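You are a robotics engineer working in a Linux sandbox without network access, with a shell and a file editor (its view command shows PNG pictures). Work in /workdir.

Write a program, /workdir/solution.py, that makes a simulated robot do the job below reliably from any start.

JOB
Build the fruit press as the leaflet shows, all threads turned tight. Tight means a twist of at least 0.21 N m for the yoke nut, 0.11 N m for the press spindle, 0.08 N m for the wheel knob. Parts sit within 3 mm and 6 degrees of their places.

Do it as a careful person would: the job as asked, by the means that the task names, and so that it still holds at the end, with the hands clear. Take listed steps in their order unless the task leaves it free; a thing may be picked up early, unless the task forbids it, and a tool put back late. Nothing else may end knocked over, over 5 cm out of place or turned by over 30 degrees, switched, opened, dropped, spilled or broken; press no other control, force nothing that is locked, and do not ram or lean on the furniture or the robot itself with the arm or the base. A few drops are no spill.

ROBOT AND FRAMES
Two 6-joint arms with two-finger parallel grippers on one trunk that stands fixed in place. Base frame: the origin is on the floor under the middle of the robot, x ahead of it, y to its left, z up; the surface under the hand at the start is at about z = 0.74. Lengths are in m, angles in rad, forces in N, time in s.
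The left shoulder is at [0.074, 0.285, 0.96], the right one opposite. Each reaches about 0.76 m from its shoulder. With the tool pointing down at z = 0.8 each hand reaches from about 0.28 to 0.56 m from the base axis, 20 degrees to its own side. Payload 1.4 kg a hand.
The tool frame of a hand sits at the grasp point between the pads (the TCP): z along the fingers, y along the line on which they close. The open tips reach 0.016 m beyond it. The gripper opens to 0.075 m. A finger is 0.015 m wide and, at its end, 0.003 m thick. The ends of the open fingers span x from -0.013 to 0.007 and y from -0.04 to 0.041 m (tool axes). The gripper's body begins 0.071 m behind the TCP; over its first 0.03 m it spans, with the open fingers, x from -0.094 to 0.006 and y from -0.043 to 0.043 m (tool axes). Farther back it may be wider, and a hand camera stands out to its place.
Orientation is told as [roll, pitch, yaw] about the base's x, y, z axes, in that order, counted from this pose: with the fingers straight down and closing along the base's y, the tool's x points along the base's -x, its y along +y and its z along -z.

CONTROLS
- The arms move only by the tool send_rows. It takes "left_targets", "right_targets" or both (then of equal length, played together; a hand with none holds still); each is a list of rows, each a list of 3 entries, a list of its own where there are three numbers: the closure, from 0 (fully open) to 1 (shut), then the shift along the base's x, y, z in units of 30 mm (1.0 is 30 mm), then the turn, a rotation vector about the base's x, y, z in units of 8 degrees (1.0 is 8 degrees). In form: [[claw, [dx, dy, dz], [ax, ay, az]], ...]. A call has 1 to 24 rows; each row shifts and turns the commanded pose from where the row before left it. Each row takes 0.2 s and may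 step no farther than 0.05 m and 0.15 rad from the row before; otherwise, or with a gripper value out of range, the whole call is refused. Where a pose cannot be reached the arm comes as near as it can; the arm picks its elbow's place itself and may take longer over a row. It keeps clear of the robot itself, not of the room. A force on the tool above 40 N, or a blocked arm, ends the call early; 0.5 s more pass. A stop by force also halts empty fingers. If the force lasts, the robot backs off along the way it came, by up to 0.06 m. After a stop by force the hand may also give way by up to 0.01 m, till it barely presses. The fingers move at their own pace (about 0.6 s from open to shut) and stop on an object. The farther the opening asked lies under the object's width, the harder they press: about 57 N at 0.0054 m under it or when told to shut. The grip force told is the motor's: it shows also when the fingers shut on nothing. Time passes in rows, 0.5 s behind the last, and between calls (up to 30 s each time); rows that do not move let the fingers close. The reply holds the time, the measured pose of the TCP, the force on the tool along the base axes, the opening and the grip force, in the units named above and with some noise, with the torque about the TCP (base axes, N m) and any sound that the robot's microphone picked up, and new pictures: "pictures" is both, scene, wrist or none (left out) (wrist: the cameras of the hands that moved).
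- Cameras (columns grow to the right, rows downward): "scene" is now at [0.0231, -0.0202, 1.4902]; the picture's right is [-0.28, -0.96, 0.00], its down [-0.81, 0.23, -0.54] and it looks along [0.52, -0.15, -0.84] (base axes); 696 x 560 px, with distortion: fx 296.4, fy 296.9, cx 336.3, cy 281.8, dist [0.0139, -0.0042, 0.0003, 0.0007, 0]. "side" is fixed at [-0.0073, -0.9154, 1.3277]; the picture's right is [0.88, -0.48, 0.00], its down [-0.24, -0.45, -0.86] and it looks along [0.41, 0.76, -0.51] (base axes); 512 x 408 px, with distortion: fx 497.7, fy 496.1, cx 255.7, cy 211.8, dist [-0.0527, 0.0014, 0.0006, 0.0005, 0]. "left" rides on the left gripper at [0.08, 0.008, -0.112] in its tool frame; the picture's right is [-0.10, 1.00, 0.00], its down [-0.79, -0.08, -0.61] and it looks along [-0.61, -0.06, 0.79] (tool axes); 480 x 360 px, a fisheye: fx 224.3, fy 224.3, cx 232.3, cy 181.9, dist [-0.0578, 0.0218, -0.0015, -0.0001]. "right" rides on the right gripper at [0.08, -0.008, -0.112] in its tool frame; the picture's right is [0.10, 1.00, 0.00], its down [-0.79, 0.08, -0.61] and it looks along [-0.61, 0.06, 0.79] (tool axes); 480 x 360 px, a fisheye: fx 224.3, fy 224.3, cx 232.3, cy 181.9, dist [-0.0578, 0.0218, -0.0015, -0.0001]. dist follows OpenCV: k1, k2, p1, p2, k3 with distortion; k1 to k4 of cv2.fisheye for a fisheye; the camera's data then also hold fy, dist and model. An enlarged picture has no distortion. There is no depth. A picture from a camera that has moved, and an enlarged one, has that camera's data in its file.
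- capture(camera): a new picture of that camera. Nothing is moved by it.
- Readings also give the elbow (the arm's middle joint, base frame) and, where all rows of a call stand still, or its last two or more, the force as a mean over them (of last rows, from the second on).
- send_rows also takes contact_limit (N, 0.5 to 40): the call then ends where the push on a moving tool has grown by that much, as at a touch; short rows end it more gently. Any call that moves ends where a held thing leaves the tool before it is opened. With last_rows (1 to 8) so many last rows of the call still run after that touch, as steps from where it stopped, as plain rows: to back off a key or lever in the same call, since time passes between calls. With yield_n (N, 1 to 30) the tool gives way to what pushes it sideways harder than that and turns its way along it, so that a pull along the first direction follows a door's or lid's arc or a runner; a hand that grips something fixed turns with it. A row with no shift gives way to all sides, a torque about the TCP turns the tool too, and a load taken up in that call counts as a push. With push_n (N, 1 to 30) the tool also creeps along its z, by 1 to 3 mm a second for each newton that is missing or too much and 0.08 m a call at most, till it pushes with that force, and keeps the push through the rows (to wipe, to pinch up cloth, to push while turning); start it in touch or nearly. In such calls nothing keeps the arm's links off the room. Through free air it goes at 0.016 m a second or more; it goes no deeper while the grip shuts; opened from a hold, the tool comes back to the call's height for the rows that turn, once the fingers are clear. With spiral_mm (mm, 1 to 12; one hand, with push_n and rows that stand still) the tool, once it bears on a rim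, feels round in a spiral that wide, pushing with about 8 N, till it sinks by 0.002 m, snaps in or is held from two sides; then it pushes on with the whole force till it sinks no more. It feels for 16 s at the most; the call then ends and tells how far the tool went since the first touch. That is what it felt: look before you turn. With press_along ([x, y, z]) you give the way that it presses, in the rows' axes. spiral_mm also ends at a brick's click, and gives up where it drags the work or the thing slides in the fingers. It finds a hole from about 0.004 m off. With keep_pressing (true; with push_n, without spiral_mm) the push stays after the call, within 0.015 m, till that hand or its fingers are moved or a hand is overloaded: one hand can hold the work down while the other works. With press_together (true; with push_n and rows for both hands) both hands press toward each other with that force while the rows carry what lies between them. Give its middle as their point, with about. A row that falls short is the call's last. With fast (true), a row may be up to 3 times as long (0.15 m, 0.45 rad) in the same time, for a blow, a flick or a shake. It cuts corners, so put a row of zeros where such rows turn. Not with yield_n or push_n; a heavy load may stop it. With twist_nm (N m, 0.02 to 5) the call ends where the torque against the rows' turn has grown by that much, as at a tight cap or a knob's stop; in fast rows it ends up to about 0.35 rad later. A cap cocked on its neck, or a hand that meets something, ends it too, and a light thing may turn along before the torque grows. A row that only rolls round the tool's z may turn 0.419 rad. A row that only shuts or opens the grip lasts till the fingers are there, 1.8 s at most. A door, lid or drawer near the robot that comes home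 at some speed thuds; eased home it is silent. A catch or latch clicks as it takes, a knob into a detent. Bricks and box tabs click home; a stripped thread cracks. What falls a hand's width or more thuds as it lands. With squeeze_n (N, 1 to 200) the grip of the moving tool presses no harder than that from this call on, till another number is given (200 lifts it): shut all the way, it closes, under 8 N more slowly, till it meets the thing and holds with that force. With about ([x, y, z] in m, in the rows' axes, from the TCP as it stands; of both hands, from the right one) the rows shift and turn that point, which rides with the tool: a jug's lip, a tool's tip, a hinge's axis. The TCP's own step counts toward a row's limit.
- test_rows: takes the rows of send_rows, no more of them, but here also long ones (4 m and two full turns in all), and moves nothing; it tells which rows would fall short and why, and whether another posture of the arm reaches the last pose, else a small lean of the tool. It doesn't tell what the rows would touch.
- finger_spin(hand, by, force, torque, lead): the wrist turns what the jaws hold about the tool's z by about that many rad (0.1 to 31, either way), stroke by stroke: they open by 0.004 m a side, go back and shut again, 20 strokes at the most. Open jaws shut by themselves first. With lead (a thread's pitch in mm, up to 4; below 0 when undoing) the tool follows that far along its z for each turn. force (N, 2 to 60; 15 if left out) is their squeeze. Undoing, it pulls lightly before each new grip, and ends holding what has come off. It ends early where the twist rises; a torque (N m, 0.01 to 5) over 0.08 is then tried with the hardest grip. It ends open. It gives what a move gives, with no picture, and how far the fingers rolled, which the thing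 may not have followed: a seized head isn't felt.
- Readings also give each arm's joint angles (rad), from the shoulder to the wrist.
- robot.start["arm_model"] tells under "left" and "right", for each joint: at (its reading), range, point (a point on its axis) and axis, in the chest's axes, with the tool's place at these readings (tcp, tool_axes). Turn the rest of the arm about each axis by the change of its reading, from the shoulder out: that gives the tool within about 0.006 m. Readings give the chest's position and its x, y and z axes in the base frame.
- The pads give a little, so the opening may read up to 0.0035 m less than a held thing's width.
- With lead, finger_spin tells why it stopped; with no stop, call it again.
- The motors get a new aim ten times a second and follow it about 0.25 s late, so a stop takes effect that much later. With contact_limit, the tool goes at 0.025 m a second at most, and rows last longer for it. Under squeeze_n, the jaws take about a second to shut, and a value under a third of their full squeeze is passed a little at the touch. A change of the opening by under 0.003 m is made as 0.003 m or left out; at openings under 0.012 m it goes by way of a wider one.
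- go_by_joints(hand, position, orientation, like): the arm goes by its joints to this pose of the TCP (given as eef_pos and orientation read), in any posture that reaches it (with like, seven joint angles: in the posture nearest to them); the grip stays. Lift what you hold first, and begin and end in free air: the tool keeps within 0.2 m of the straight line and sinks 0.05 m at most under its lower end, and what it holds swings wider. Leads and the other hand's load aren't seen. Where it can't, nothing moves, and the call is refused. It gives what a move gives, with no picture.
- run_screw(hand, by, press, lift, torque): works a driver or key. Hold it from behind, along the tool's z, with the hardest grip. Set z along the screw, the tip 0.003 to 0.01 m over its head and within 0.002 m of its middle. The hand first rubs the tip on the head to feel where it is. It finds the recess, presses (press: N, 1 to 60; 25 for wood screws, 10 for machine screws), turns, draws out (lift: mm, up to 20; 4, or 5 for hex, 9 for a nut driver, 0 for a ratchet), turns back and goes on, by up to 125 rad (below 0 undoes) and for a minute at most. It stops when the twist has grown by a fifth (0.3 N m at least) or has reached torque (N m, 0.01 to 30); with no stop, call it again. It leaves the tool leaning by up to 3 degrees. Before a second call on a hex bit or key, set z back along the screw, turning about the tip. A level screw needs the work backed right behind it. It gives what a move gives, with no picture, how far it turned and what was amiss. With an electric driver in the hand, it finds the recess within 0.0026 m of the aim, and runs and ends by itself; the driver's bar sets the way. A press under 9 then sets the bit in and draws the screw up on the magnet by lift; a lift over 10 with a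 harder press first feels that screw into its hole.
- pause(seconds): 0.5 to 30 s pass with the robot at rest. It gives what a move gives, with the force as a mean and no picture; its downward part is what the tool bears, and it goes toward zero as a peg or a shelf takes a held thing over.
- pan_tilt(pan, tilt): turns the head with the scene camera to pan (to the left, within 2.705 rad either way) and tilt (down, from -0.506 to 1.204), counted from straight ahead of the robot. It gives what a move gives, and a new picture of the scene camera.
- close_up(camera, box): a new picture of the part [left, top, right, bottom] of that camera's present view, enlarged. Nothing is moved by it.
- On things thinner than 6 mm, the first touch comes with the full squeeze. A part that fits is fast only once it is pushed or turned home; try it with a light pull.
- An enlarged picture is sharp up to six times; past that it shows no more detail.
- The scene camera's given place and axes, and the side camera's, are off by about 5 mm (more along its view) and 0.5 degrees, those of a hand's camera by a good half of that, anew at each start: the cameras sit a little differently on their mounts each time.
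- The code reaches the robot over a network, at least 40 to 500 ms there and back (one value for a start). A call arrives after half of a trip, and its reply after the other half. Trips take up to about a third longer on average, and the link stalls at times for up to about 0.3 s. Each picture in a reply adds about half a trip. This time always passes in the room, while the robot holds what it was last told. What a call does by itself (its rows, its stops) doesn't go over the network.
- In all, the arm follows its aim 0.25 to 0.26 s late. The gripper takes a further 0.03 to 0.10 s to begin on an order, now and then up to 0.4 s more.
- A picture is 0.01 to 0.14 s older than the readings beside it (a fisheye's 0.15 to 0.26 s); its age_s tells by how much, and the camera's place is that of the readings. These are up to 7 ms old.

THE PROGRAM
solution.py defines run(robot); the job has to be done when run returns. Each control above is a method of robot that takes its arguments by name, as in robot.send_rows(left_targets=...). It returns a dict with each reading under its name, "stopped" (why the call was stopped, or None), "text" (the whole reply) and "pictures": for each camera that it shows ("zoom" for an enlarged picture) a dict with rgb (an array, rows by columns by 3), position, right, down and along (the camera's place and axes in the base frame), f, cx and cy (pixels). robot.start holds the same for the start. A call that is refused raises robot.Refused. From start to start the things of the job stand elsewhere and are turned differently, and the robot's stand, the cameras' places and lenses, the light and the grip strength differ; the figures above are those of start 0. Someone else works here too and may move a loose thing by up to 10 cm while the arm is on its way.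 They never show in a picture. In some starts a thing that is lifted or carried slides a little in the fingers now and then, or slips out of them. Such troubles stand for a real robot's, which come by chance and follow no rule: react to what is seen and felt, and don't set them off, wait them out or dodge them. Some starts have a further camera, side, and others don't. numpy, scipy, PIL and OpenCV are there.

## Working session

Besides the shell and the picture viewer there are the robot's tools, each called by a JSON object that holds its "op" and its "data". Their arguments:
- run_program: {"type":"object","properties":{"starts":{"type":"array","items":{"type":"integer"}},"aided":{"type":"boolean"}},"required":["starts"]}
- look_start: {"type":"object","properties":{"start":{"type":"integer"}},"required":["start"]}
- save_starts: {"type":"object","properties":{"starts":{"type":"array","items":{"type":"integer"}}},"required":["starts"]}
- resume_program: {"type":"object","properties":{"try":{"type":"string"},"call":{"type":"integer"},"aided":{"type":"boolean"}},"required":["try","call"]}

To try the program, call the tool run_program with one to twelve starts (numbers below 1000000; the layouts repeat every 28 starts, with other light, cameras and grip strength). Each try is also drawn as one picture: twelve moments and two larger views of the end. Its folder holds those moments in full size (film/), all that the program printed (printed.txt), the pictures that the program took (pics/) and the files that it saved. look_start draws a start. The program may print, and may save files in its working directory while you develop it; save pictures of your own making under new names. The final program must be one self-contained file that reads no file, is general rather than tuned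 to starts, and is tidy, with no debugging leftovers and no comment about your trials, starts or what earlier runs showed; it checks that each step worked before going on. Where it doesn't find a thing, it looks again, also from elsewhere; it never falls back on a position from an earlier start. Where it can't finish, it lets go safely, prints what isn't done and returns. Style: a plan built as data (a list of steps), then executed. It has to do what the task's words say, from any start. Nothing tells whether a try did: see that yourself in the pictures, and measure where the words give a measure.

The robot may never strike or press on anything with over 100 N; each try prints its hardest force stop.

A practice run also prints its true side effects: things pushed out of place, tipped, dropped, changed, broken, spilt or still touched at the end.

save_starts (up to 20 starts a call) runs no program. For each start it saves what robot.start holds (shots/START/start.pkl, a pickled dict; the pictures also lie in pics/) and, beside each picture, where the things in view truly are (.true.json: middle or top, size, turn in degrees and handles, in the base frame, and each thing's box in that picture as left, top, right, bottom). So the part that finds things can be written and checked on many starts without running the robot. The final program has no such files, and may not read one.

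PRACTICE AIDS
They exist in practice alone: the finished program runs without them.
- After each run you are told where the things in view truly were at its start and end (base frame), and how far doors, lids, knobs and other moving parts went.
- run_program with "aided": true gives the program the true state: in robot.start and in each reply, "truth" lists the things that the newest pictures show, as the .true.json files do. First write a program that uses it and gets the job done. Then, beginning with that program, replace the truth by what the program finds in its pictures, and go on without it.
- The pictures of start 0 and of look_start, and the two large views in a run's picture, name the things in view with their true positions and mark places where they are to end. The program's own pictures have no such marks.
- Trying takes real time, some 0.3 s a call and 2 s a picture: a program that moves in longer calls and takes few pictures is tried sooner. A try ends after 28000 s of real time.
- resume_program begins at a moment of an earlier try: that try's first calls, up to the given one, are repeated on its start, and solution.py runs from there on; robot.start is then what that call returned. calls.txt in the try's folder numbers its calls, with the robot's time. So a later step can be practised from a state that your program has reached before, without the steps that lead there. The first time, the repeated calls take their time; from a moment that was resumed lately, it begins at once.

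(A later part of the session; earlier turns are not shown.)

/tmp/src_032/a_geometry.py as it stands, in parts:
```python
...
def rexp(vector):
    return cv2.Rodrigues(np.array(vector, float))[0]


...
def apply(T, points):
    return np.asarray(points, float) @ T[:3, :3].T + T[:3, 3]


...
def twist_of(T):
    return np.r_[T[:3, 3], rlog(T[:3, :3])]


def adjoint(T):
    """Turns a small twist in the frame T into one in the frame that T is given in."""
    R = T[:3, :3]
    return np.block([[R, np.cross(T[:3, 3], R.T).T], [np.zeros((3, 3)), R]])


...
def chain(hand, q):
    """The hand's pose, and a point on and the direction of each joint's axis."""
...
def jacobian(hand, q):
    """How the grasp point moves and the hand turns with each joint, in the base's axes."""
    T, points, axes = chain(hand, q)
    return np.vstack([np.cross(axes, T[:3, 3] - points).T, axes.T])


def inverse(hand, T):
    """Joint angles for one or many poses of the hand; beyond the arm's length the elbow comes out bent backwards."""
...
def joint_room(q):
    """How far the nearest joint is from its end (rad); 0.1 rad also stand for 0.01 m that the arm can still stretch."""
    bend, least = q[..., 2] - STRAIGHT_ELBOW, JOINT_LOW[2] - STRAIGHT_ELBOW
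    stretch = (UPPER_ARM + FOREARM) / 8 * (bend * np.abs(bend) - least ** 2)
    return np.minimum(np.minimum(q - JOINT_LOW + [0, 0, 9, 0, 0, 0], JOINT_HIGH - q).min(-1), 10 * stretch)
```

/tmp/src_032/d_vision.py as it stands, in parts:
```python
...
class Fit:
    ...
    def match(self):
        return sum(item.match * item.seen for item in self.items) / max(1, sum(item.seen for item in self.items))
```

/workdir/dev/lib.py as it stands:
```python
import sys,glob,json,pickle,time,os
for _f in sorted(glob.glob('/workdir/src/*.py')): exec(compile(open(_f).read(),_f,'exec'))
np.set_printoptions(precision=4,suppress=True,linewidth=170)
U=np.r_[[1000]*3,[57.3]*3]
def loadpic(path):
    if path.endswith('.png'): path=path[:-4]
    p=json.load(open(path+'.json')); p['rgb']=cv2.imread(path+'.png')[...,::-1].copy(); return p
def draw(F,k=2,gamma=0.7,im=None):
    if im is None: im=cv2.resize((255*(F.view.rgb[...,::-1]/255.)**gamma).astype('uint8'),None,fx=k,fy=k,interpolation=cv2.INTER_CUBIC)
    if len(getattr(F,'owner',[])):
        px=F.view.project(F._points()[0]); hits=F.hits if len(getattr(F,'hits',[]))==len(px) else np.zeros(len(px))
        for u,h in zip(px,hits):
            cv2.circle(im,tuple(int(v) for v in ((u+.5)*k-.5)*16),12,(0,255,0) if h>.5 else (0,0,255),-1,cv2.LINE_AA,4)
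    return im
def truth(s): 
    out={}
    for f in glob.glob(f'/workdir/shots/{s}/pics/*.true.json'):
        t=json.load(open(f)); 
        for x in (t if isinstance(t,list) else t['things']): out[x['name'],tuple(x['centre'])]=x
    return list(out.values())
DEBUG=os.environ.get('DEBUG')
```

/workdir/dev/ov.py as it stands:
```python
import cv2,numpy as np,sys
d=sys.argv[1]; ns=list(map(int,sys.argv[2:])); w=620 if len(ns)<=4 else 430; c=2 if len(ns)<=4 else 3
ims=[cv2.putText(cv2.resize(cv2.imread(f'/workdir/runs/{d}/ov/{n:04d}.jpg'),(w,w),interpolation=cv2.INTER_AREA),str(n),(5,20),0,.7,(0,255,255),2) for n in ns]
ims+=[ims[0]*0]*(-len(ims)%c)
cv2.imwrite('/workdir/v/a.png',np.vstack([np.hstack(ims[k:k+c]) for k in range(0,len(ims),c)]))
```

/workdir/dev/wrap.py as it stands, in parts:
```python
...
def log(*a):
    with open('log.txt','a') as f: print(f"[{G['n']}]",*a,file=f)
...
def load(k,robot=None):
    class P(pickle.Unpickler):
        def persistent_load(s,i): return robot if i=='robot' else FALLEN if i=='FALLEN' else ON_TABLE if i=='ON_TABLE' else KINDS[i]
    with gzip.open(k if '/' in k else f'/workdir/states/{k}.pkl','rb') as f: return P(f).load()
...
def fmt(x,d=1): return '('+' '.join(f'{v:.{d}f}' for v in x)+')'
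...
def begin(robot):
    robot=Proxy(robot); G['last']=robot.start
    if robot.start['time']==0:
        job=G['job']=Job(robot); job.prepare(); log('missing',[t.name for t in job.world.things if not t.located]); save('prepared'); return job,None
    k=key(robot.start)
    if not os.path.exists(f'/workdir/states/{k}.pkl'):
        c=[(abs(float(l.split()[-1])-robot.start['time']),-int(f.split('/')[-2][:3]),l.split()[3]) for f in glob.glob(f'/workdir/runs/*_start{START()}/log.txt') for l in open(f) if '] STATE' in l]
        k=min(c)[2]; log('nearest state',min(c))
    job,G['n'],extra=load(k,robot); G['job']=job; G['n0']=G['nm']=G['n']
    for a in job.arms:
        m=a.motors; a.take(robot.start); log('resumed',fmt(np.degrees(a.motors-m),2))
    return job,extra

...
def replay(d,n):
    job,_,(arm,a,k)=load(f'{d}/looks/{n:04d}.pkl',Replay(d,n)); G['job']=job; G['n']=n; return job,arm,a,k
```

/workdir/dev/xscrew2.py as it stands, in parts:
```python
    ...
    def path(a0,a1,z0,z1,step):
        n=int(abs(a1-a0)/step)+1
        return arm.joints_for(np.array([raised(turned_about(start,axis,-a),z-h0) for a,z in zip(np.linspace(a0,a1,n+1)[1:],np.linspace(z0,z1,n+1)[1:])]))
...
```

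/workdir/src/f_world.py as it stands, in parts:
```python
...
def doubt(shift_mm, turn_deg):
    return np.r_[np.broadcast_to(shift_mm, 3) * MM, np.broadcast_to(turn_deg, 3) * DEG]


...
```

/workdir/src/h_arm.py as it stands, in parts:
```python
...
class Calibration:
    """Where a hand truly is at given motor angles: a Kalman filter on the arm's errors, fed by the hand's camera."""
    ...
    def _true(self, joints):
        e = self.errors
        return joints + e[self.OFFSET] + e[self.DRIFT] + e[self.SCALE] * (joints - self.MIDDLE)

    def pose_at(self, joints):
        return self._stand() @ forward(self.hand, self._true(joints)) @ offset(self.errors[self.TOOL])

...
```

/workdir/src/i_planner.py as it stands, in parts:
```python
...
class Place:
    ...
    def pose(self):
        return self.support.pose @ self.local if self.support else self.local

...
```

View /workdir/runs/033_start0/film.png

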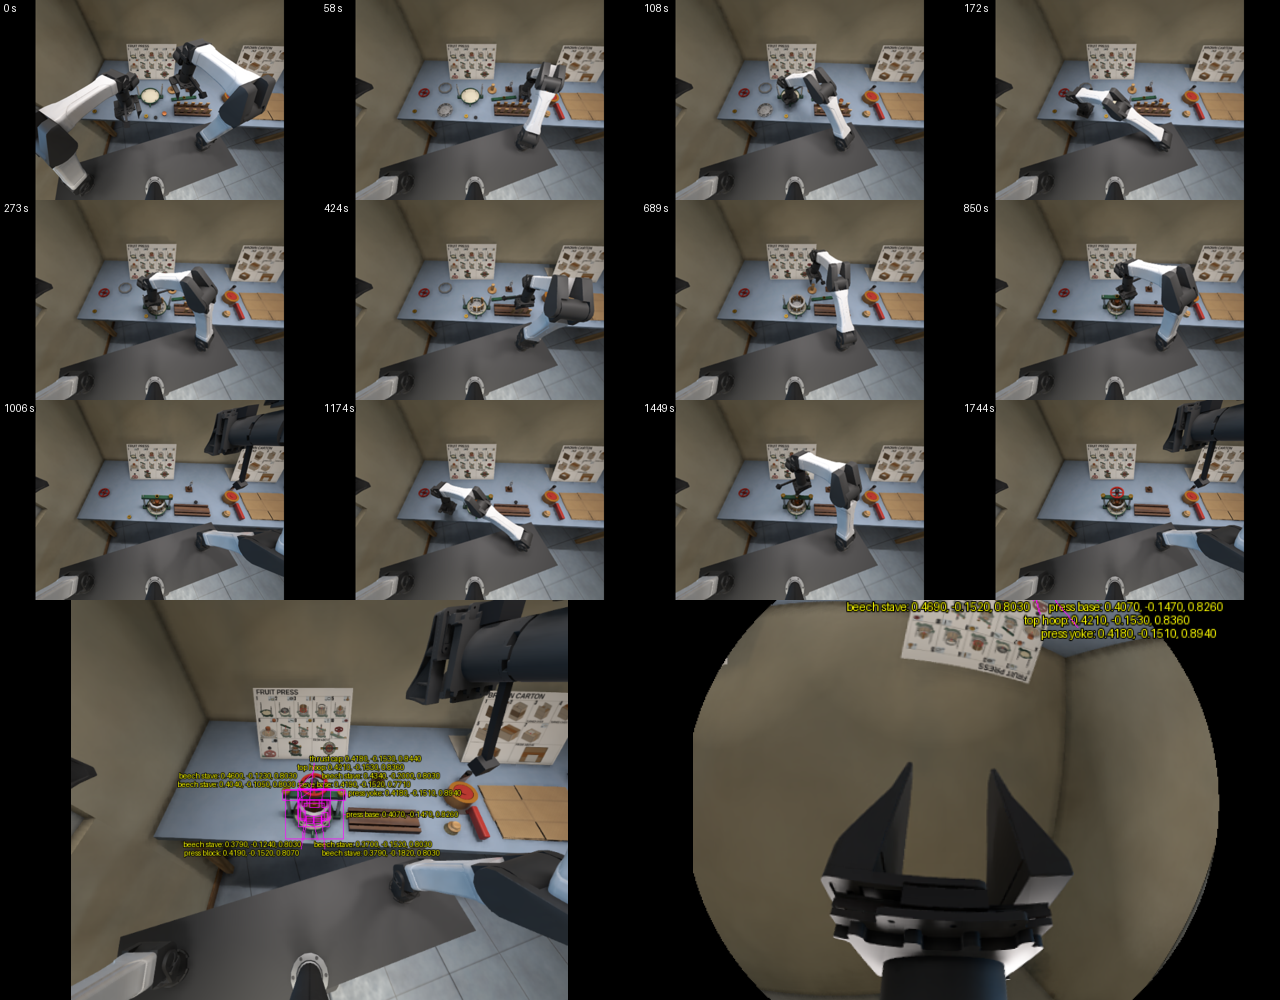

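View /workdir/runs/033_start2/film.png

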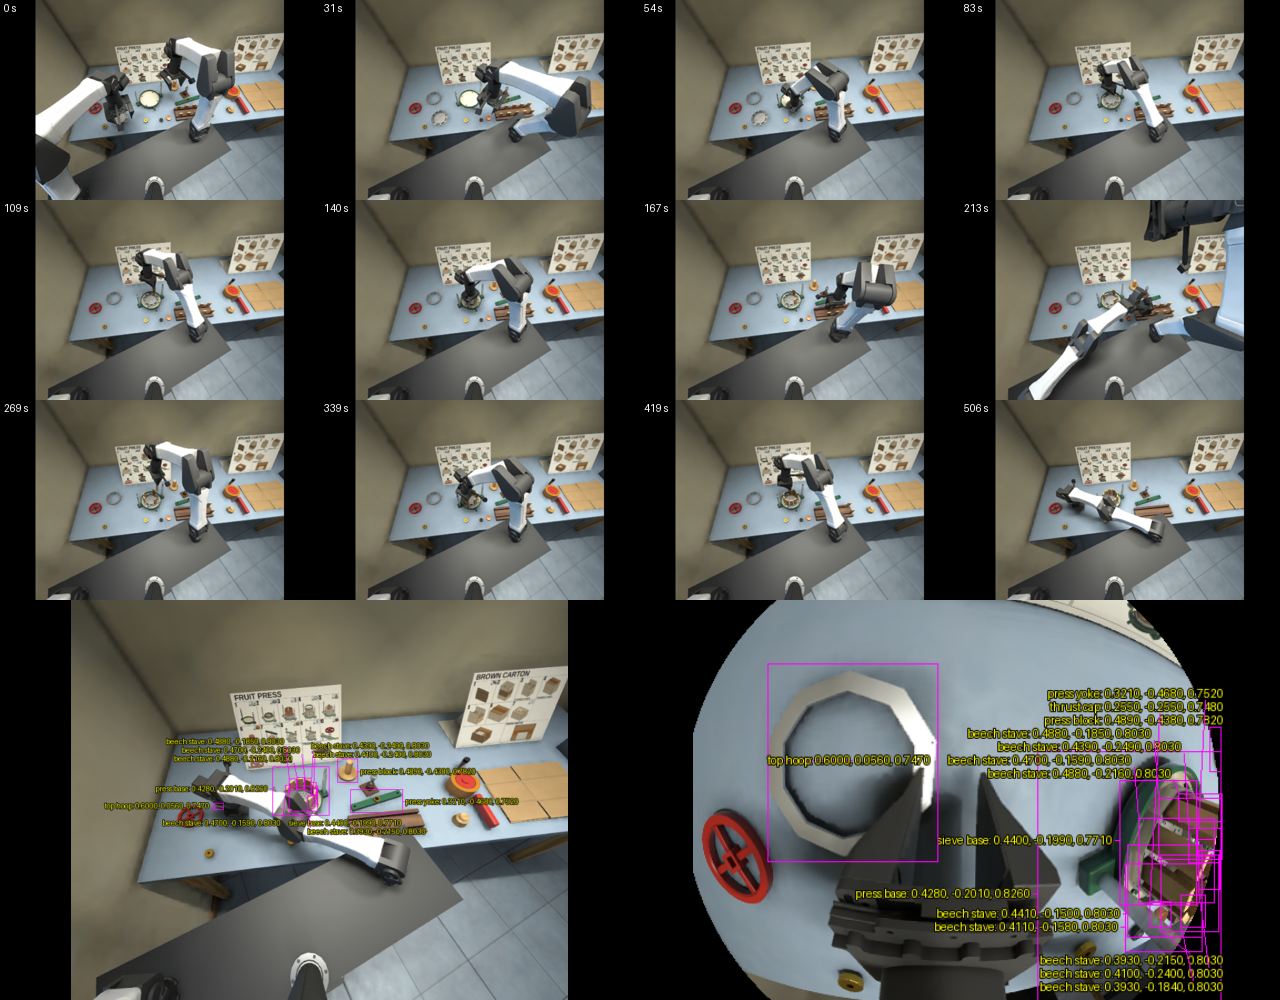

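```bash
cd /workdir; sed -n '279,288p' runs/033_start2/calls.txt | cut -c1-700; export OMP_NUM_THREADS=1 OPENBLAS_NUM_THREADS=1; cat > dev/tmpq.py <<'E'
from wrap import *
for n in (278,281,282,283):
    job,arm,a,k=replay('/workdir/runs/033_start2',n)
    print(n,'joints',arm.joints,'target',arm.target,'room',joint_room(arm.joints),'aimj',inverse('right',arm.aim))
    print('  errs',np.degrees(arm.calibration.errors[:6]),'sd',np.degrees(np.sqrt(np.diag(arm.calibration.covariance))[:6]),arm.calibration.errors[12:18])
job,_,_=load('29e4b7f52d42'); arm=job.arms[1]
print('joints',arm.joints,'target',arm.target,'room',joint_room(arm.joints),'aimj',inverse('right',arm.aim)); print(JOINT_LOW,JOINT_HIGH)
E
cd dev; python3 tmpq.py; cd ..; python3 dev/ov.py 033_start2 281 282 283
```

```text
279 497.4 s send_rows
280 499.7 s send_rows
281 499.8 s capture
282 500.1 s close_up
283 500.4 s close_up
284 502.4 s send_rows
285 504.6 s send_rows
286 505.9 s send_rows
278 joints [ 0.275   0.1727  2.0567  0.5523 -0.3892 -0.8972] target [ 0.2781  0.1858  2.0451  0.5687 -0.3886 -0.9073] room 0.9836181991959653 aimj [ 0.2873  0.1701  2.032   0.5792 -0.3996 -0.8972]
  errs [-0.3076  0.3691  0.6412  1.9992  0.6239  2.7194] sd [0.4475 0.11   0.1524 0.1528 0.2403 0.3695] [-0.0001  0.0054  0.0032 -0.0001 -0.0059  0.0001]
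281 joints [ 0.6962  1.3712  0.4455  1.1128 -0.3236  1.9843] target [ 0.6962  1.3712  0.4455  1.1128 -0.3236  1.9843] room 0.012687787449937465 aimj [ 0.7064  1.382   0.4728  1.0946 -0.334   1.9947]
  errs [-0.3078  0.3835  0.6346  1.9948  0.6222  2.7194] sd [0.4475 0.1095 0.1519 0.1526 0.2403 0.3695] [-0.0001  0.0053  0.0032 -0.0001 -0.0055  0.0001]
282 joints [ 0.6962  1.3712  0.4458  1.1129 -0.3236  1.9843] target [ 0.6962  1.3712  0.4455  1.1128 -0.3236  1.9843] room 0.012754435583439356 aimj [ 0.7064  1.382   0.4728  1.0946 -0.334   1.9947]
  errs [-0.3119  0.3624  0.689   2.1135  0.616   2.7004] sd [0.4474 0.109  0.1511 0.1515 0.2401 0.3693] [-0.0001  0.0077  0.0006  0.     -0.0064  0.0001]
283 joints [ 0.6962  1.3712  0.4458  1.1129 -0.3236  1.9843] target [ 0.6962  1.3712  0.4455  1.1128 -0.3236  1.9843] room 0.012754435583439356 aimj [ 0.7064  1.382   0.4728  1.0946 -0.334   1.9947]
  errs [-0.3119  0.3624  0.689   2.1135  0.616   2.7004] sd [0.4474 0.109  0.1511 0.1515 0.2401 0.3693] [-0.0001  0.0077  0.0006  0.     -0.0064  0.0001]
joints [ 0.7174  1.5243  0.2846  1.2187 -0.3833  1.9993] target [ 0.7174  1.5243  0.2846  1.2187 -0.3833  1.9993] room -0.013245954961807659 aimj [ 0.7082  1.5399  0.2718  1.2292 -0.3722  2.0094]
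[-2.58   -1.5359  0.3902 -1.5359 -1.5359 -2.0595] [2.58   2.0595 3.0543 1.5359 1.5359 2.0595]
```

View /workdir/v/a.png

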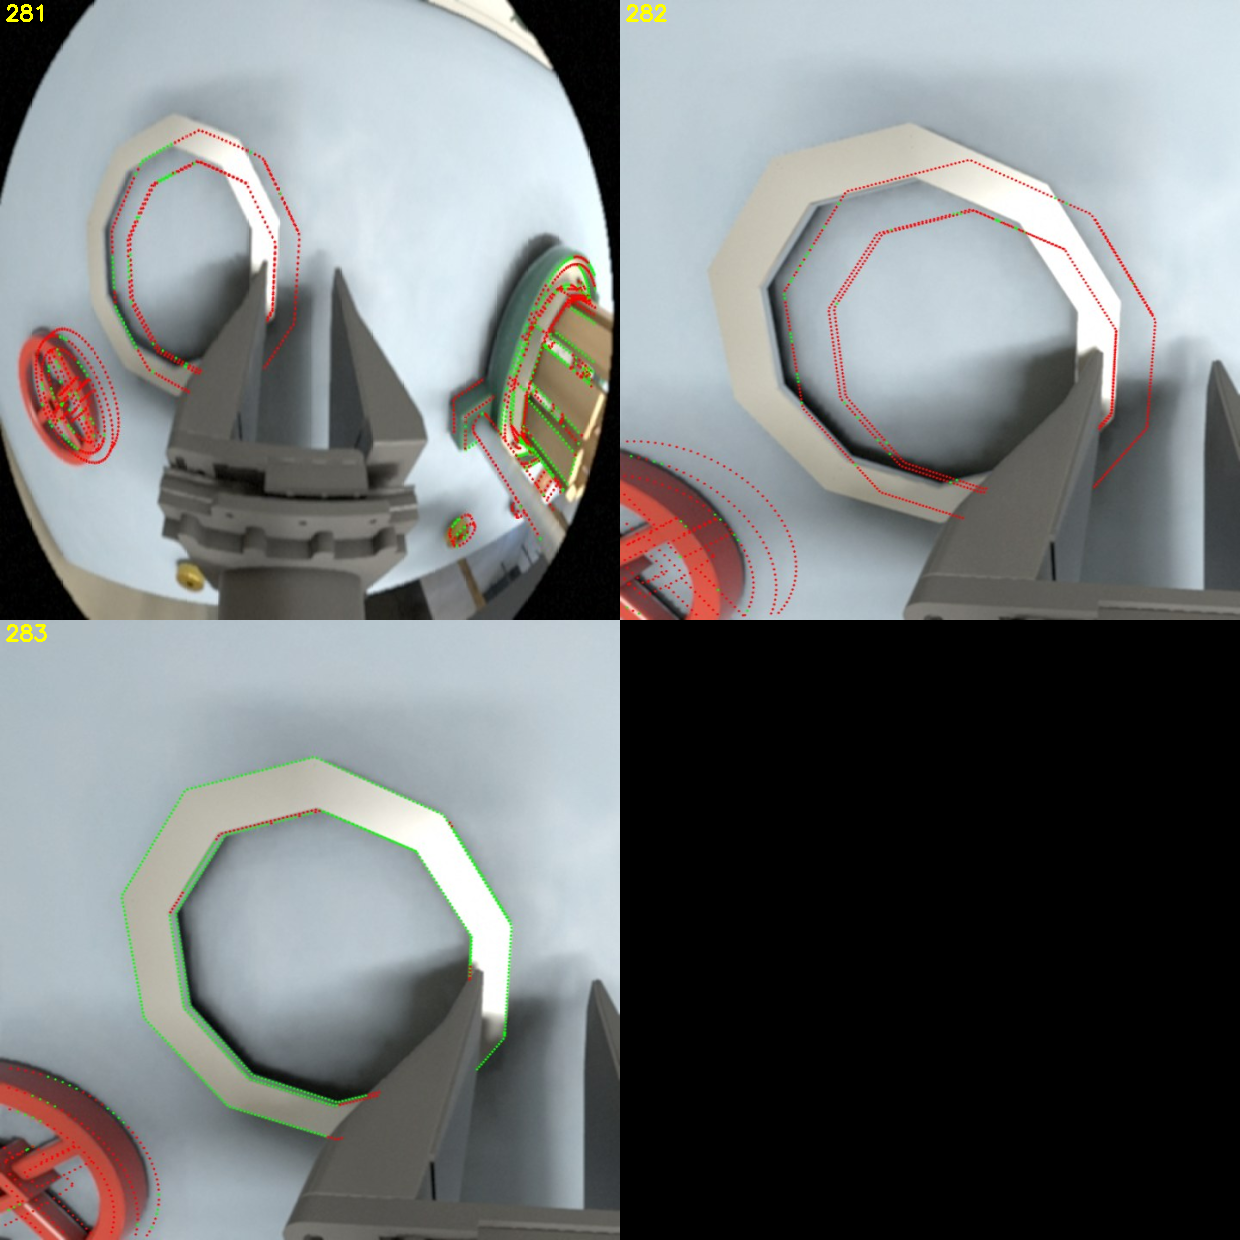

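```bash
cd /workdir; export OMP_NUM_THREADS=1 OPENBLAS_NUM_THREADS=1; cat > dev/tmpq.py <<'E'
from wrap import *
import re
for run in sorted(glob.glob('/workdir/runs/03[0-3]_start*')):
    for l in open(run+'/log.txt'):
        m=re.match(r'\[(\d+)\]  LOOK (\w) corr \(([^)]*)\) \(([^)]*)\)(.*)',l)
        if not m: continue
        c=np.array(m[3].split(),float)
        if norm(c)>6.5:
            try: job,arm,a,k=replay(run,int(m[1]))
            except Exception as e: continue
            if arm.calibration.looks<2: continue
            print(run[-11:],m[1],m[2],'looks',arm.calibration.looks,'q',fmt(arm.joints,2),'corr',m[3],'|',m[4],m[5][:60])
E
cd dev; python3 tmpq.py | cut -c1-200 | head -50
```

```text
030_start12 40 l looks 7 q (-0.83 1.01 1.09 1.09 -0.01 -1.23) corr 0.6 5.4 -4.0 | 1.3 -0.2 -0.1  rack:402/83/79 yoke:207/88/81 10:110/73/72 knob:87/46/32 0.
030_start13 43 l looks 3 q (-0.73 0.96 1.18 0.83 -0.00 -0.08) corr 1.0 5.0 -9.1 | 0.5 0.4 0.1  sieve:649/68/54 base:287/55/49 hoop:209/77/58 rack:186/92/7
030_start13 413 r looks 84 q (0.73 1.05 0.33 1.53 -0.26 -1.02) corr 2.3 2.6 11.9 | 1.2 -1.5 0.1  base:425/72/69 sieve:271/55/39 yoke:240/79/62 hoop:188/72/6
030_start13 415 r looks 85 q (0.73 1.05 0.33 1.53 -0.26 -1.02) corr -3.3 -2.7 -10.3 | -1.2 1.7 -0.1  nut:79/79/77(0.6 0.9 0.0) base:371/79/73 sieve:303/67/56 yo
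031_start12 40 l looks 7 q (-0.83 1.01 1.10 1.08 -0.01 -1.23) corr 0.7 5.0 -4.4 | 1.1 -0.3 -0.2  rack:399/83/80 yoke:265/87/83 10:110/73/72 knob:87/42/27 0.
031_start13 44 l looks 3 q (-0.73 0.97 1.16 0.84 0.00 -0.07) corr 0.9 4.6 -8.7 | 0.7 0.4 -0.0  sieve:659/68/53 base:286/55/47 hoop:216/79/67 rack:188/92/7
/032_start0 506 r looks 85 q (0.32 -0.21 2.49 0.42 -0.23 -0.52) corr -4.1 -3.0 -6.1 | -0.3 1.3 -0.2  sieve:649/56/51 base:480/69/63 rack:392/89/78 yoke:134/78/7
032_start13 44 l looks 3 q (-0.73 0.98 1.15 0.84 0.00 -0.08) corr 1.6 5.3 -8.8 | 0.7 0.4 -0.0  sieve:648/68/54 base:302/53/46 hoop:213/78/65 rack:185/91/7
/033_start0 311 l looks 3 q (-0.37 1.14 1.02 0.12 0.37 0.25) corr 3.9 4.6 -2.7 | 0.6 1.3 -0.1  hoop:416/78/74 wheel:414/64/61 0.1s
033_start12 40 l looks 7 q (-0.83 1.02 1.07 1.10 -0.01 -1.23) corr 0.5 5.0 -4.2 | 1.1 -0.2 -0.1  rack:400/84/79 yoke:207/88/83 10:110/72/67 cap:81/81/68 0.2
/033_start2 122 l looks 3 q (-1.25 1.23 0.57 0.36 -0.56 -0.37) corr -1.1 4.3 -11.2 | 1.5 -0.1 -0.5  rack:277/94/92 yoke:221/86/78 holder:126/86/83 4:114/65/65 
/033_start2 281 r looks 62 q (0.70 1.37 0.45 1.11 -0.32 1.98) corr -5.4 -6.4 -11.1 | -1.1 1.8 -0.3  wheel:358/19/11 hoop:337/24/19 sieve:322/40/30 base:295/41/
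```

```bash
cd /workdir; cat src/d_vision.py | sed -n '95,290p'
```

```text
    pivot: np.ndarray
    spread: np.ndarray

    def motion(self, amounts):
        return self.pivot @ offset(self.spread @ amounts) @ inv(self.pivot)

    def rates(self, points):
        """How the points move with each column (n by 3 by columns)."""
        shifts, turns = self.pivot[:3, :3] @ self.spread[:3], self.pivot[:3, :3] @ self.spread[3:]
        return shifts + np.cross(turns.T, (points - self.pivot[:3, 3])[:, None]).transpose(0, 2, 1)


def freedom(pivot, shift_mm, turn_deg):
    spread = np.diag(np.r_[np.broadcast_to(shift_mm, 3) * MM, np.broadcast_to(turn_deg, 3) * DEG])
    return Freedom(pivot, spread[:, spread.any(0)])


@dataclass(eq=False)
class Item:
    """A shape in a fit. It moves with its freedoms; one that rides on the hand keeps its place in the picture."""
    shape: Shape
    pose: np.ndarray
    freedoms: tuple = ()
    rides: bool = False
    seen: int = 0            # edge points in view
    match: float = 0.0       # share of them that lie on an edge of the picture
    weakest: float = 0.0     # the same for the direction of edges that fits worst

    @property
    def fits(self):
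        return self.seen >= 12 and self.match >= self.shape.evidence[0] and self.weakest >= self.shape.evidence[1]


def hidden(points, eye, items):
    """Which points the items hide from the eye."""
    behind = np.zeros(len(points), bool)
    for item in items:
        back = inv(item.pose)
        behind[~behind] = item.shape.hides(apply(back, points[~behind]), apply(back, eye))
    return behind


class Fit:
    """Moves a camera and some items, within their freedoms, till the items' edges lie on those of a picture."""
    SPACING = 3.0            # px between edge points
    NOISE = 1.2              # px; allows for errors that neighbouring points share

    def __init__(self, view, items, camera=None, screens=(), after=None):
        """after: a fit of other items to the same picture, whose result is taken as given."""
        self.view, self.items, self.camera, self.screens = view, items, camera, list(screens)
        self.columns, count = (dict(after.columns), len(after.amounts)) if after else ({}, 0)
        for free in ([camera] if camera else []) + [f for item in items for f in item.freedoms]:
            if free not in self.columns:
                self.columns[free] = slice(count, count + free.spread.shape[1])
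                count += free.spread.shape[1]
        self.amounts, self.covariance, self.score = np.zeros(count), np.eye(count), 0.0
        if after:
            known = len(after.amounts)
            self.amounts[:known], self.covariance[:known, :known] = after.amounts, after.covariance
        self.expected, self.sureness = self.amounts.copy(), inv(self.covariance)

    def start_from(self, other):
        for free in self.columns.keys() & other.columns.keys():
            self.amounts[self.columns[free]] = other.amounts[other.columns[free]]
        return self

    def moved(self, free):
        return free.motion(self.amounts[self.columns[free]]) if free else np.eye(4)

    def pose_of(self, item):
        """The item's fitted pose; for one that rides, as it would be with the camera unmoved."""
        T = item.pose
        for free in item.freedoms[::-1]:
            T = self.moved(free) @ T
        return T

    def _apparent(self, item):
        return self.pose_of(item) if item.rides else inv(self.moved(self.camera)) @ self.pose_of(item)

    def _sample(self):
        """Picks the edge points that are in view."""
        eye, poses = self.view.pose[:3, 3], [self._apparent(item) for item in self.items + self.screens]
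        local, owner = [], []
        for index, (item, T) in enumerate(zip(self.items, poses)):
            edges = item.shape.edges_from(apply(inv(T), eye))
            scale = self.view.focal[0] / norm(apply(T, item.shape.centre) - eye)
            edges = edges[::max(1, int(round(self.SPACING / (scale * EDGE_STEP))))]
            points = apply(T, edges[:, :3])
            rays = (points - eye) / norm(points - eye, axis=1, keepdims=True)
            good = self.view.inside(self.view.project(points)) & (rays @ self.view.pose[:3, 2] > 0.2)
            good &= np.abs((rays * (edges[:, 3:] @ T[:3, :3].T)).sum(1)) < 0.96
            local.append(edges[good])
            owner.append(np.full(good.sum(), index))
        self.local, self.owner = np.vstack(local), np.concatenate(owner)
        visible = ~hidden(self._points()[0], eye, [Item(item.shape, T) for item, T in zip(self.items + self.screens, poses)])
        self.local, self.owner = self.local[visible], self.owner[visible]
        return len(self.owner) >= 8

    def count(self):
        """How many edge points are in view."""
        self._sample()
        return len(self.owner)

    def _points(self):
        poses = np.array([self._apparent(item) for item in self.items])[self.owner]
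        return (np.einsum('nij,nj->ni', poses[:, :3, :3], self.local[:, :3]) + poses[:, :3, 3],
                np.einsum('nij,nj->ni', poses[:, :3, :3], self.local[:, 3:]))

    def _linearise(self):
        """The points' pixels, the edges' normals there, and how the pixels move with the amounts."""
        points, directions = self._points()
        pixels, slopes = self.view.slopes(points)
        along = np.einsum('nij,nj->ni', slopes, directions)
        normals = np.c_[-along[:, 1], along[:, 0]] / (norm(along, axis=1, keepdims=True) + 1e-12)
        rates = np.zeros((len(points), 3, len(self.amounts)))
        camera = self.moved(self.camera)
        for index, item in enumerate(self.items):
            mine = np.flatnonzero(self.owner == index)
            for free in item.freedoms if len(mine) else ():
                rates[mine, :, self.columns[free]] = (free.rates(points[mine]) if item.rides else
                                                      camera[:3, :3].T @ free.rates(apply(camera, points[mine])))
        if self.camera:
            fixed = ~np.array([item.rides for item in self.items])[self.owner]
            rates[fixed, :, self.columns[self.camera]] = -self.camera.rates(points[fixed])
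        return pixels, normals, slopes @ rates

    def refine(self, reaches=(5, 2.5), resample=True):
        """Pulls the edges onto those of the picture, from as many pixels away as the first reach."""
        for reach in reaches:
            if resample and not self._sample():
                self.score = 0.0
                for item in self.items:
                    item.seen, item.match, item.weakest = 0, 0.0, 0.0
                return self
            pixels, normals, rates = self._linearise()
            where, strength = self.view.edges_across(pixels, normals, reach)
            J, start = np.einsum('ni,nik->nk', normals, rates), self.amounts.copy()
            for width in np.geomspace(reach / 1.7, 0.7, 7):
                misses = where - (J @ (self.amounts - start))[:, None]
                pull = strength * np.exp(-0.5 * (misses / width) ** 2)
                weight = pull.sum(1) / (pull.sum(1) + 0.15) / max(self.NOISE, width) ** 2
                miss = (pull * misses).sum(1) / (pull.sum(1) + 1e-9)
                information = J.T @ (J * weight[:, None]) + self.sureness
                self.amounts = self.amounts + np.linalg.solve(
                    information, J.T @ (weight * miss) - self.sureness @ (self.amounts - self.expected))
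        self.covariance = inv(information)
        misses = where - (J @ (self.amounts - start))[:, None]
        self.hits = (np.minimum(2 * strength, 1) * np.exp(-0.5 * (misses / 0.9) ** 2)).max(1)
        surprise = self.amounts - self.expected
        self.score = self.hits.sum() - 0.25 * len(self.hits) - 0.5 * surprise @ self.sureness @ surprise
        facing = (normals @ [np.cos(np.arange(12) * np.pi / 12), np.sin(np.arange(12) * np.pi / 12)]) ** 4
        for index, item in enumerate(self.items):
            mine = self.owner == index
            item.seen, item.match = mine.sum(), self.hits[mine].sum() / max(mine.sum(), 1)
            item.weakest = ((self.hits[mine] @ facing[mine] + 4 * item.match) / (facing[mine].sum(0) + 4)).min()
        return self

    def search(self, tries=4, budget=12000):
        """Tries a grid over the freedoms that move the picture most, then refines the best places."""
        if not self._sample():
            return self.refine()
        pixels, normals, rates = (a[::max(1, len(self.owner) // 350)] for a in self._linearise())
        spread = np.linalg.cholesky(inv(self.sureness))
        _, sizes, ways = np.linalg.svd(rates.reshape(-1, len(spread)) @ spread / np.sqrt(len(pixels)), False)
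        step = 2.0
        while np.prod(2 * np.floor(2.7 * sizes / step) + 1) > budget:
            step *= 1.1
        counts = np.floor(2.7 * sizes / step).astype(int)
        used = np.flatnonzero(counts)
        if not len(used):
            return self.refine()
        grid = np.array(list(itertools.product(*(range(-n, n + 1) for n in counts[used]))), float)
        strides = spread @ ways[used].T * step / sizes[used]
        sigmas = norm(grid * step / sizes[used], axis=1)
        grid, sigmas = grid[sigmas < 3.3], sigmas[sigmas < 3.3]
        shifts = (rates @ strides).astype(np.float32) @ grid.T.astype(np.float32)
        columns, rows = (np.clip(shifts[:, k] + (pixels[:, k, None] + 1.5).astype(np.float32), 0,
                                 self.view.size[k] + 1).astype(np.int32) for k in (0, 1))
        direction = np.round(np.arctan2(normals[:, 1], normals[:, 0]) / (np.pi / 8)).astype(int) % 8
        maps = self.view.edge_maps(2 * int(max(1, step / 2.5)) + 1)
        scores = maps[direction[:, None], rows, columns].mean(0) - 0.002 * sigmas ** 2
        start, results, top = self.amounts, [], scores.max()
        for _ in range(tries):
            best = scores.argmax()
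            if results and scores[best] < 0.7 * top:
                break
            self.amounts = start + strides @ grid[best]
            self.refine((max(4, 1.5 * step), max(3, 0.8 * step), 2.5), resample=False)
            results.append((self.score, self.amounts))
            scores[norm(grid - grid[best], axis=1) < 2.5] = -9
        self.amounts = max(results, key=lambda result: result[0])[1]
        return self.refine((3, 2))

    @property
    def match(self):
        return sum(item.match * item.seen for item in self.items) / max(1, sum(item.seen for item in self.items))
```

```bash
cd /workdir; export OMP_NUM_THREADS=1 OPENBLAS_NUM_THREADS=1; cat > dev/g3.py <<'E'
from wrap import *
import re
D={}
for run in sorted(glob.glob('/workdir/runs/02[6-9]_start*')+glob.glob('/workdir/runs/03[0-3]_start*')):
    if not os.path.exists(run+'/log.txt'): continue
    for l in open(run+'/log.txt'):
        m=re.match(r'\[(\d+)\]  LOOK (\w) corr \(([^)]*)\) \(([^)]*)\)(.*)',l)
        if not m: continue
        c=np.array(m[3].split(),float)*MM; r=np.array(m[4].split(),float)*DEG
        good=sum(int(a)*(int(b)>55) for a,b,_ in re.findall(r':(\d+)/(\d+)/(\d+)',m[5]))
        try: job,arm,a,k=replay(run,int(m[1]))
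        except Exception as e: continue
        P=arm.pose
        D.setdefault((run.split('/')[-1],arm.hand),[]).append(dict(n=int(m[1]),motors=arm.motors,sides=arm.sides,T=pose(P[:3,3]+c,rexp(r)@P[:3,:3]),good=good,looks=arm.calibration.looks,held=arm.held.kind.name if arm.held else None,err=arm.calibration.errors,corr=c))
pickle.dump(D,open('/workdir/dev/cal.pkl','wb'))
for k,v in D.items(): print(k,len(v),v[0]['looks'],fmt(v[-1]['err'][12:18]*1e3,0),fmt(v[-1]['err'][6:12]*1e3,0))
E
cd dev; time python3 g3.py
```

```text
('026_start3', 'right') 2 54 (-3 2 1 -0 -8 -2) (-4 -1 0 -0 -4 -4)
('027_start3', 'right') 2 54 (-3 2 1 -0 -8 -2) (-4 -1 0 -0 -4 -4)
('028_start3', 'right') 29 54 (-3 2 0 -2 -12 -2) (-2 -1 1 -0 -4 -4)
('028_start3', 'left') 30 8 (-2 2 -5 -6 -8 -3) (-4 -2 2 2 -4 -4)
('029_start0', 'right') 21 0 (-1 5 4 6 -1 0) (-4 -4 -4 -4 -4 -4)
('029_start0', 'left') 6 0 (2 -0 -0 7 5 -1) (-3 0 -4 -4 -4 -4)
('029_start2', 'right') 25 0 (0 3 1 -4 -7 -1) (-4 -1 -4 -4 -4 -4)
('029_start2', 'left') 6 0 (-2 4 2 8 -0 -1) (-4 -2 -4 -4 -4 -4)
('029_start3', 'right') 21 0 (-2 4 3 6 0 -0) (-4 -4 -4 -4 -4 -4)
('029_start3', 'left') 6 0 (2 3 -3 4 -0 1) (-4 -3 -4 -4 -4 -4)
('029_start4', 'right') 18 0 (2 7 4 5 -2 -1) (-4 -4 -4 -4 -4 -4)
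('029_start4', 'left') 9 0 (3 3 -1 3 1 -1) (-4 -0 -4 -4 -4 -4)
('030_start12', 'right') 82 0 (-2 11 5 0 -2 -1) (-4 -1 -1 -1 -4 -4)
('030_start12', 'left') 55 0 (1 4 -3 -1 -1 -1) (-1 -0 -1 0 2 -4)
('030_start13', 'right') 94 0 (-0 4 3 -3 3 -0) (-3 -0 -1 -1 -4 -4)
('030_start13', 'left') 17 0 (-4 -1 -3 1 -7 -6) (-3 1 -3 -2 -4 -4)
('030_start5', 'right') 107 0 (-0 8 4 1 -6 0) (-4 -1 -1 -1 -4 -4)
('030_start7', 'right') 82 0 (1 8 3 3 -1 0) (-3 0 -2 -2 -4 -4)
('030_start7', 'left') 36 0 (-2 10 -0 0 4 -0) (-4 -2 2 2 -4 -5)
('031_start0', 'right') 130 0 (2 7 2 4 -9 1) (0 1 -3 -3 -4 -2)
('031_start0', 'left') 18 0 (2 9 2 -5 -4 -2) (-3 -3 -3 -4 -4 -2)
('031_start12', 'right') 74 0 (-2 10 7 1 0 1) (-3 -1 -1 -1 -2 -0)
('031_start12', 'left') 43 0 (0 3 -1 -2 -0 -2) (-2 0 -1 -1 -0 -4)
('031_start13', 'right') 71 0 (-1 3 -0 -4 -8 1) (-0 0 -2 -2 -5 -2)
('031_start13', 'left') 48 0 (-4 1 0 -6 -4 -2) (-4 -0 -1 -0 -4 -2)
('031_start7', 'right') 63 0 (2 4 -3 -3 -3 0) (-2 -0 -2 -2 -1 -0)
('031_start7', 'left') 11 0 (-4 6 -1 1 4 -1) (-4 -2 1 0 -4 -5)
('032_start0', 'right') 92 0 (2 3 -3 1 0 -0) (-0 1 -2 -2 -4 -1)
('032_start0', 'left') 13 0 (0 2 -3 -6 -8 -3) (-3 -3 -1 -4 -4 -4)
('032_start13', 'right') 76 0 (-1 3 1 -4 -5 0) (-1 -0 -1 0 -4 -0)
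('032_start13', 'left') 27 0 (-1 3 -2 3 -5 -3) (-1 -0 -1 0 0 -2)
('032_start2', 'right') 40 0 (-2 -1 -1 -4 -0 -1) (-4 -1 -0 1 -4 -4)
('032_start3', 'left') 19 0 (-5 5 5 -0 -2 1) (-4 1 -1 1 -4 -4)
('032_start3', 'right') 28 0 (-5 7 4 1 3 -1) (-4 -2 0 -2 -4 -4)
('033_start0', 'right') 118 0 (0 5 1 1 -9 -0) (-0 -1 -1 -1 1 -2)
('033_start0', 'left') 30 0 (4 8 -4 -7 0 -3) (-3 -1 -2 -2 -4 -4)
('033_start12', 'right') 74 0 (-2 10 4 1 -7 -1) (-4 -1 -0 -0 -4 -4)
('033_start12', 'left') 85 0 (-1 6 1 -1 -5 -1) (-3 -0 -1 -2 1 -1)
('033_start2', 'right') 65 0 (-0 8 1 0 -6 0) (-4 -1 -1 -1 -4 -3)
('033_start2', 'left') 9 0 (-1 7 -7 -2 -7 -4) (-4 -1 -4 -4 -4 -4)
('033_start7', 'right') 23 0 (0 5 4 5 4 1) (-4 -0 -2 -2 -4 3)
real	0m20.375s
user	0m13.410s
sys	0m3.945s
```

```bash
cd /workdir; export OMP_NUM_THREADS=1 OPENBLAS_NUM_THREADS=1; cat > dev/g4.py <<'E'
from lib import *
D=pickle.load(open('/workdir/dev/cal.pkl','rb'))
def grav(hand,q):
    T,p,ax=chain(hand,q)
    masses=[(0.6,p[2],2),(0.6,p[3],3),(0.35,p[4],4),(0.9,apply(T,(0.03,0,0.11)),6)]
    return np.array([sum(m*np.cross(x-p[j],-UP*9.81)@ax[j] for m,x,last in masses if j<last) for j in range(6)])
def feats(hand,o,names):
    q=o['motors']; g=grav(hand,q); F={}
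    for j in range(6):
        e=np.eye(6)[j]
        F[f'play{j}']=e*o['sides'][j]; F[f'scale{j}']=e*(q[j]-Calibration.MIDDLE[j])
        if j in(1,2,3,4): F[f'g{j}']=e*g[j]; F[f's{j}']=e*np.tanh(g[j]/0.15); F[f'fp{j}']=e*o['sides'][j]*np.exp(-(g[j]/0.3)**2)
        F[f'sin{j}']=e*np.sin(2*q[j]); F[f'cos{j}']=e*np.cos(2*q[j])
    return np.array([F[n] for n in names]).T
S={}
for (run,hand),v in D.items():
    if run[:3] in('026','027','029') : continue
    c=Calibration(hand); c.errors=v[-1]['err'].copy(); c.errors[6:24]=0
    obs=[]
    for o,nx in zip(v,v[1:]+[None]):
        if o['good']<350 or o['looks']<2 or (nx and norm(nx['motors']-o['motors'])<0.08): continue
        T=c.pose_at(o['motors']); J=np.kron(np.eye(2),T[:3,:3].T)@jacobian(hand,c._true(o['motors']))
        obs.append((o,twist_of(inv(T)@o['T']),J,np.hstack([J,adjoint(inv(T)@c.PIVOT),np.eye(6)])))
    if len(obs)>=6: S[run,hand]=obs
print(len(S),sum(map(len,S.values())))
NU=np.r_[[.03]*6,doubt((6,6,1.5),(.1,.1,.5)),doubt(1,.3)]
def evaluate(names,sds,w=Calibration.WANDER,show=True):
    A=0;b=0;blocks=[]
    for (run,hand),obs in S.items():
        X=np.vstack([J@feats(hand,o,names) for o,r,J,N in obs]); N=np.vstack([x[3] for x in obs]); y=np.concatenate([x[1] for x in obs])
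        C=(X*sds**2)@X.T+(N*NU**2)@N.T
        for k,(o,r,J,_) in enumerate(obs): C[6*k:6*k+6,6*k:6*k+6]+=(J*w**2)@J.T+np.diag(doubt(.4,.08)**2)
        Ci=inv(C); A=A+X.T@Ci@X; b=b+X.T@Ci@y; blocks.append((X,y,Ci,np.linalg.slogdet(C)[1]))
    mu=np.linalg.solve(A+np.eye(len(names))*1e2,b); sd=np.sqrt(np.diag(inv(A+np.eye(len(names))*1e2)))
    ll=lambda mu:sum(-.5*(y-X@mu)@Ci@(y-X@mu)-.5*ld for X,y,Ci,ld in blocks)
    if show: print(f'll {ll(mu):.0f} (zero mean {ll(0*mu):.0f})',' '.join(f'{n}={m*1e3:.1f}±{s*1e3:.1f}' for n,m,s in zip(names,mu,sd)))
    return ll(mu)
P=[f'play{j}' for j in range(6)]; SC=[f'scale{j}' for j in range(6)]; Gs=[f'g{j}' for j in(1,2,3,4)]; Ss=[f's{j}' for j in(1,2,3,4)]
if __name__=='__main__':
    evaluate(P+SC,np.r_[[.004]*6,[.008]*6])
    evaluate(P+SC+Gs,np.r_[[.004]*6,[.008]*6,[.002]*4])
    evaluate(P+SC+Gs+Ss,np.r_[[.004]*6,[.008]*6,[.002]*4,[.003]*4])
    evaluate(P+SC+Gs+Ss,np.r_[[.002]*6,[.004]*6,[.001]*4,[.002]*4])
    print(np.percentile([grav(h,o['motors']) for (r,h),obs in S.items() for o,*_ in obs],[0,10,50,90,100],axis=0))
E
cd dev; time python3 g4.py
```

```text
28 807
ll 27733 (zero mean 27720) play0=-1.4±1.1 play1=-0.2±0.8 play2=-1.7±0.8 play3=-1.8±0.8 play4=-0.0±1.5 play5=-1.3±1.1 scale0=-1.0±1.6 scale1=4.2±1.7 scale2=-0.6±1.7 scale3=-0.8±1.7 scale4=-5.4±2.0 scale5=-0.7±1.6
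ll 27757 (zero mean 27716) play0=-1.4±1.1 play1=-0.2±0.8 play2=-1.6±0.8 play3=-1.7±0.8 play4=-0.0±1.5 play5=-1.3±1.1 scale0=-1.0±1.6 scale1=-0.4±2.8 scale2=0.5±1.8 scale3=3.0±1.8 scale4=-7.6±2.5 scale5=-0.7±1.6 g1=1.0±0.6 g2=-0.6±0.7 g3=9.3±1.2 g4=-5.5±4.1
ll 27748 (zero mean 27717) play0=-1.4±1.1 play1=-0.2±0.8 play2=-1.6±0.8 play3=-1.7±0.8 play4=-0.1±1.5 play5=-1.3±1.1 scale0=-1.0±1.6 scale1=-1.6±3.0 scale2=0.4±1.8 scale3=3.4±1.8 scale4=-8.7±2.6 scale5=-0.7±1.6 g1=1.2±0.6 g2=-1.0±0.8 g3=10.5±2.2 g4=-33.5±14.6 s1=-5.7±6.6 s2=5.5±6.5 s3=-0.3±1.0 s4=5.1±2.7
ll 27881 (zero mean 27827) play0=-1.4±0.6 play1=-0.2±0.4 play2=-1.6±0.4 play3=-1.8±0.5 play4=-0.2±0.9 play5=-1.2±0.6 scale0=-0.8±0.9 scale1=-1.4±2.6 scale2=0.4±1.1 scale3=3.1±1.2 scale4=-8.5±2.1 scale5=-0.7±0.8 g1=1.2±0.5 g2=-1.0±0.7 g3=10.1±2.0 g4=-33.7±13.6 s1=-5.2±6.5 s2=5.5±6.4 s3=-0.3±0.8 s4=5.2±2.5
[[ 0.      1.5006  2.6389 -0.5563 -0.3089 -0.0431]
 [ 0.      4.9137  3.7745 -0.1402 -0.1104 -0.005 ]
 [ 0.      7.8866  4.4722  0.0343  0.0072  0.0006]
 [ 0.     10.0069  4.8672  0.4683  0.1152  0.0054]
 [ 0.     11.6859  5.6329  1.0799  0.3968  0.0962]]
real	0m2.407s
user	0m2.331s
sys	0m0.072s
```

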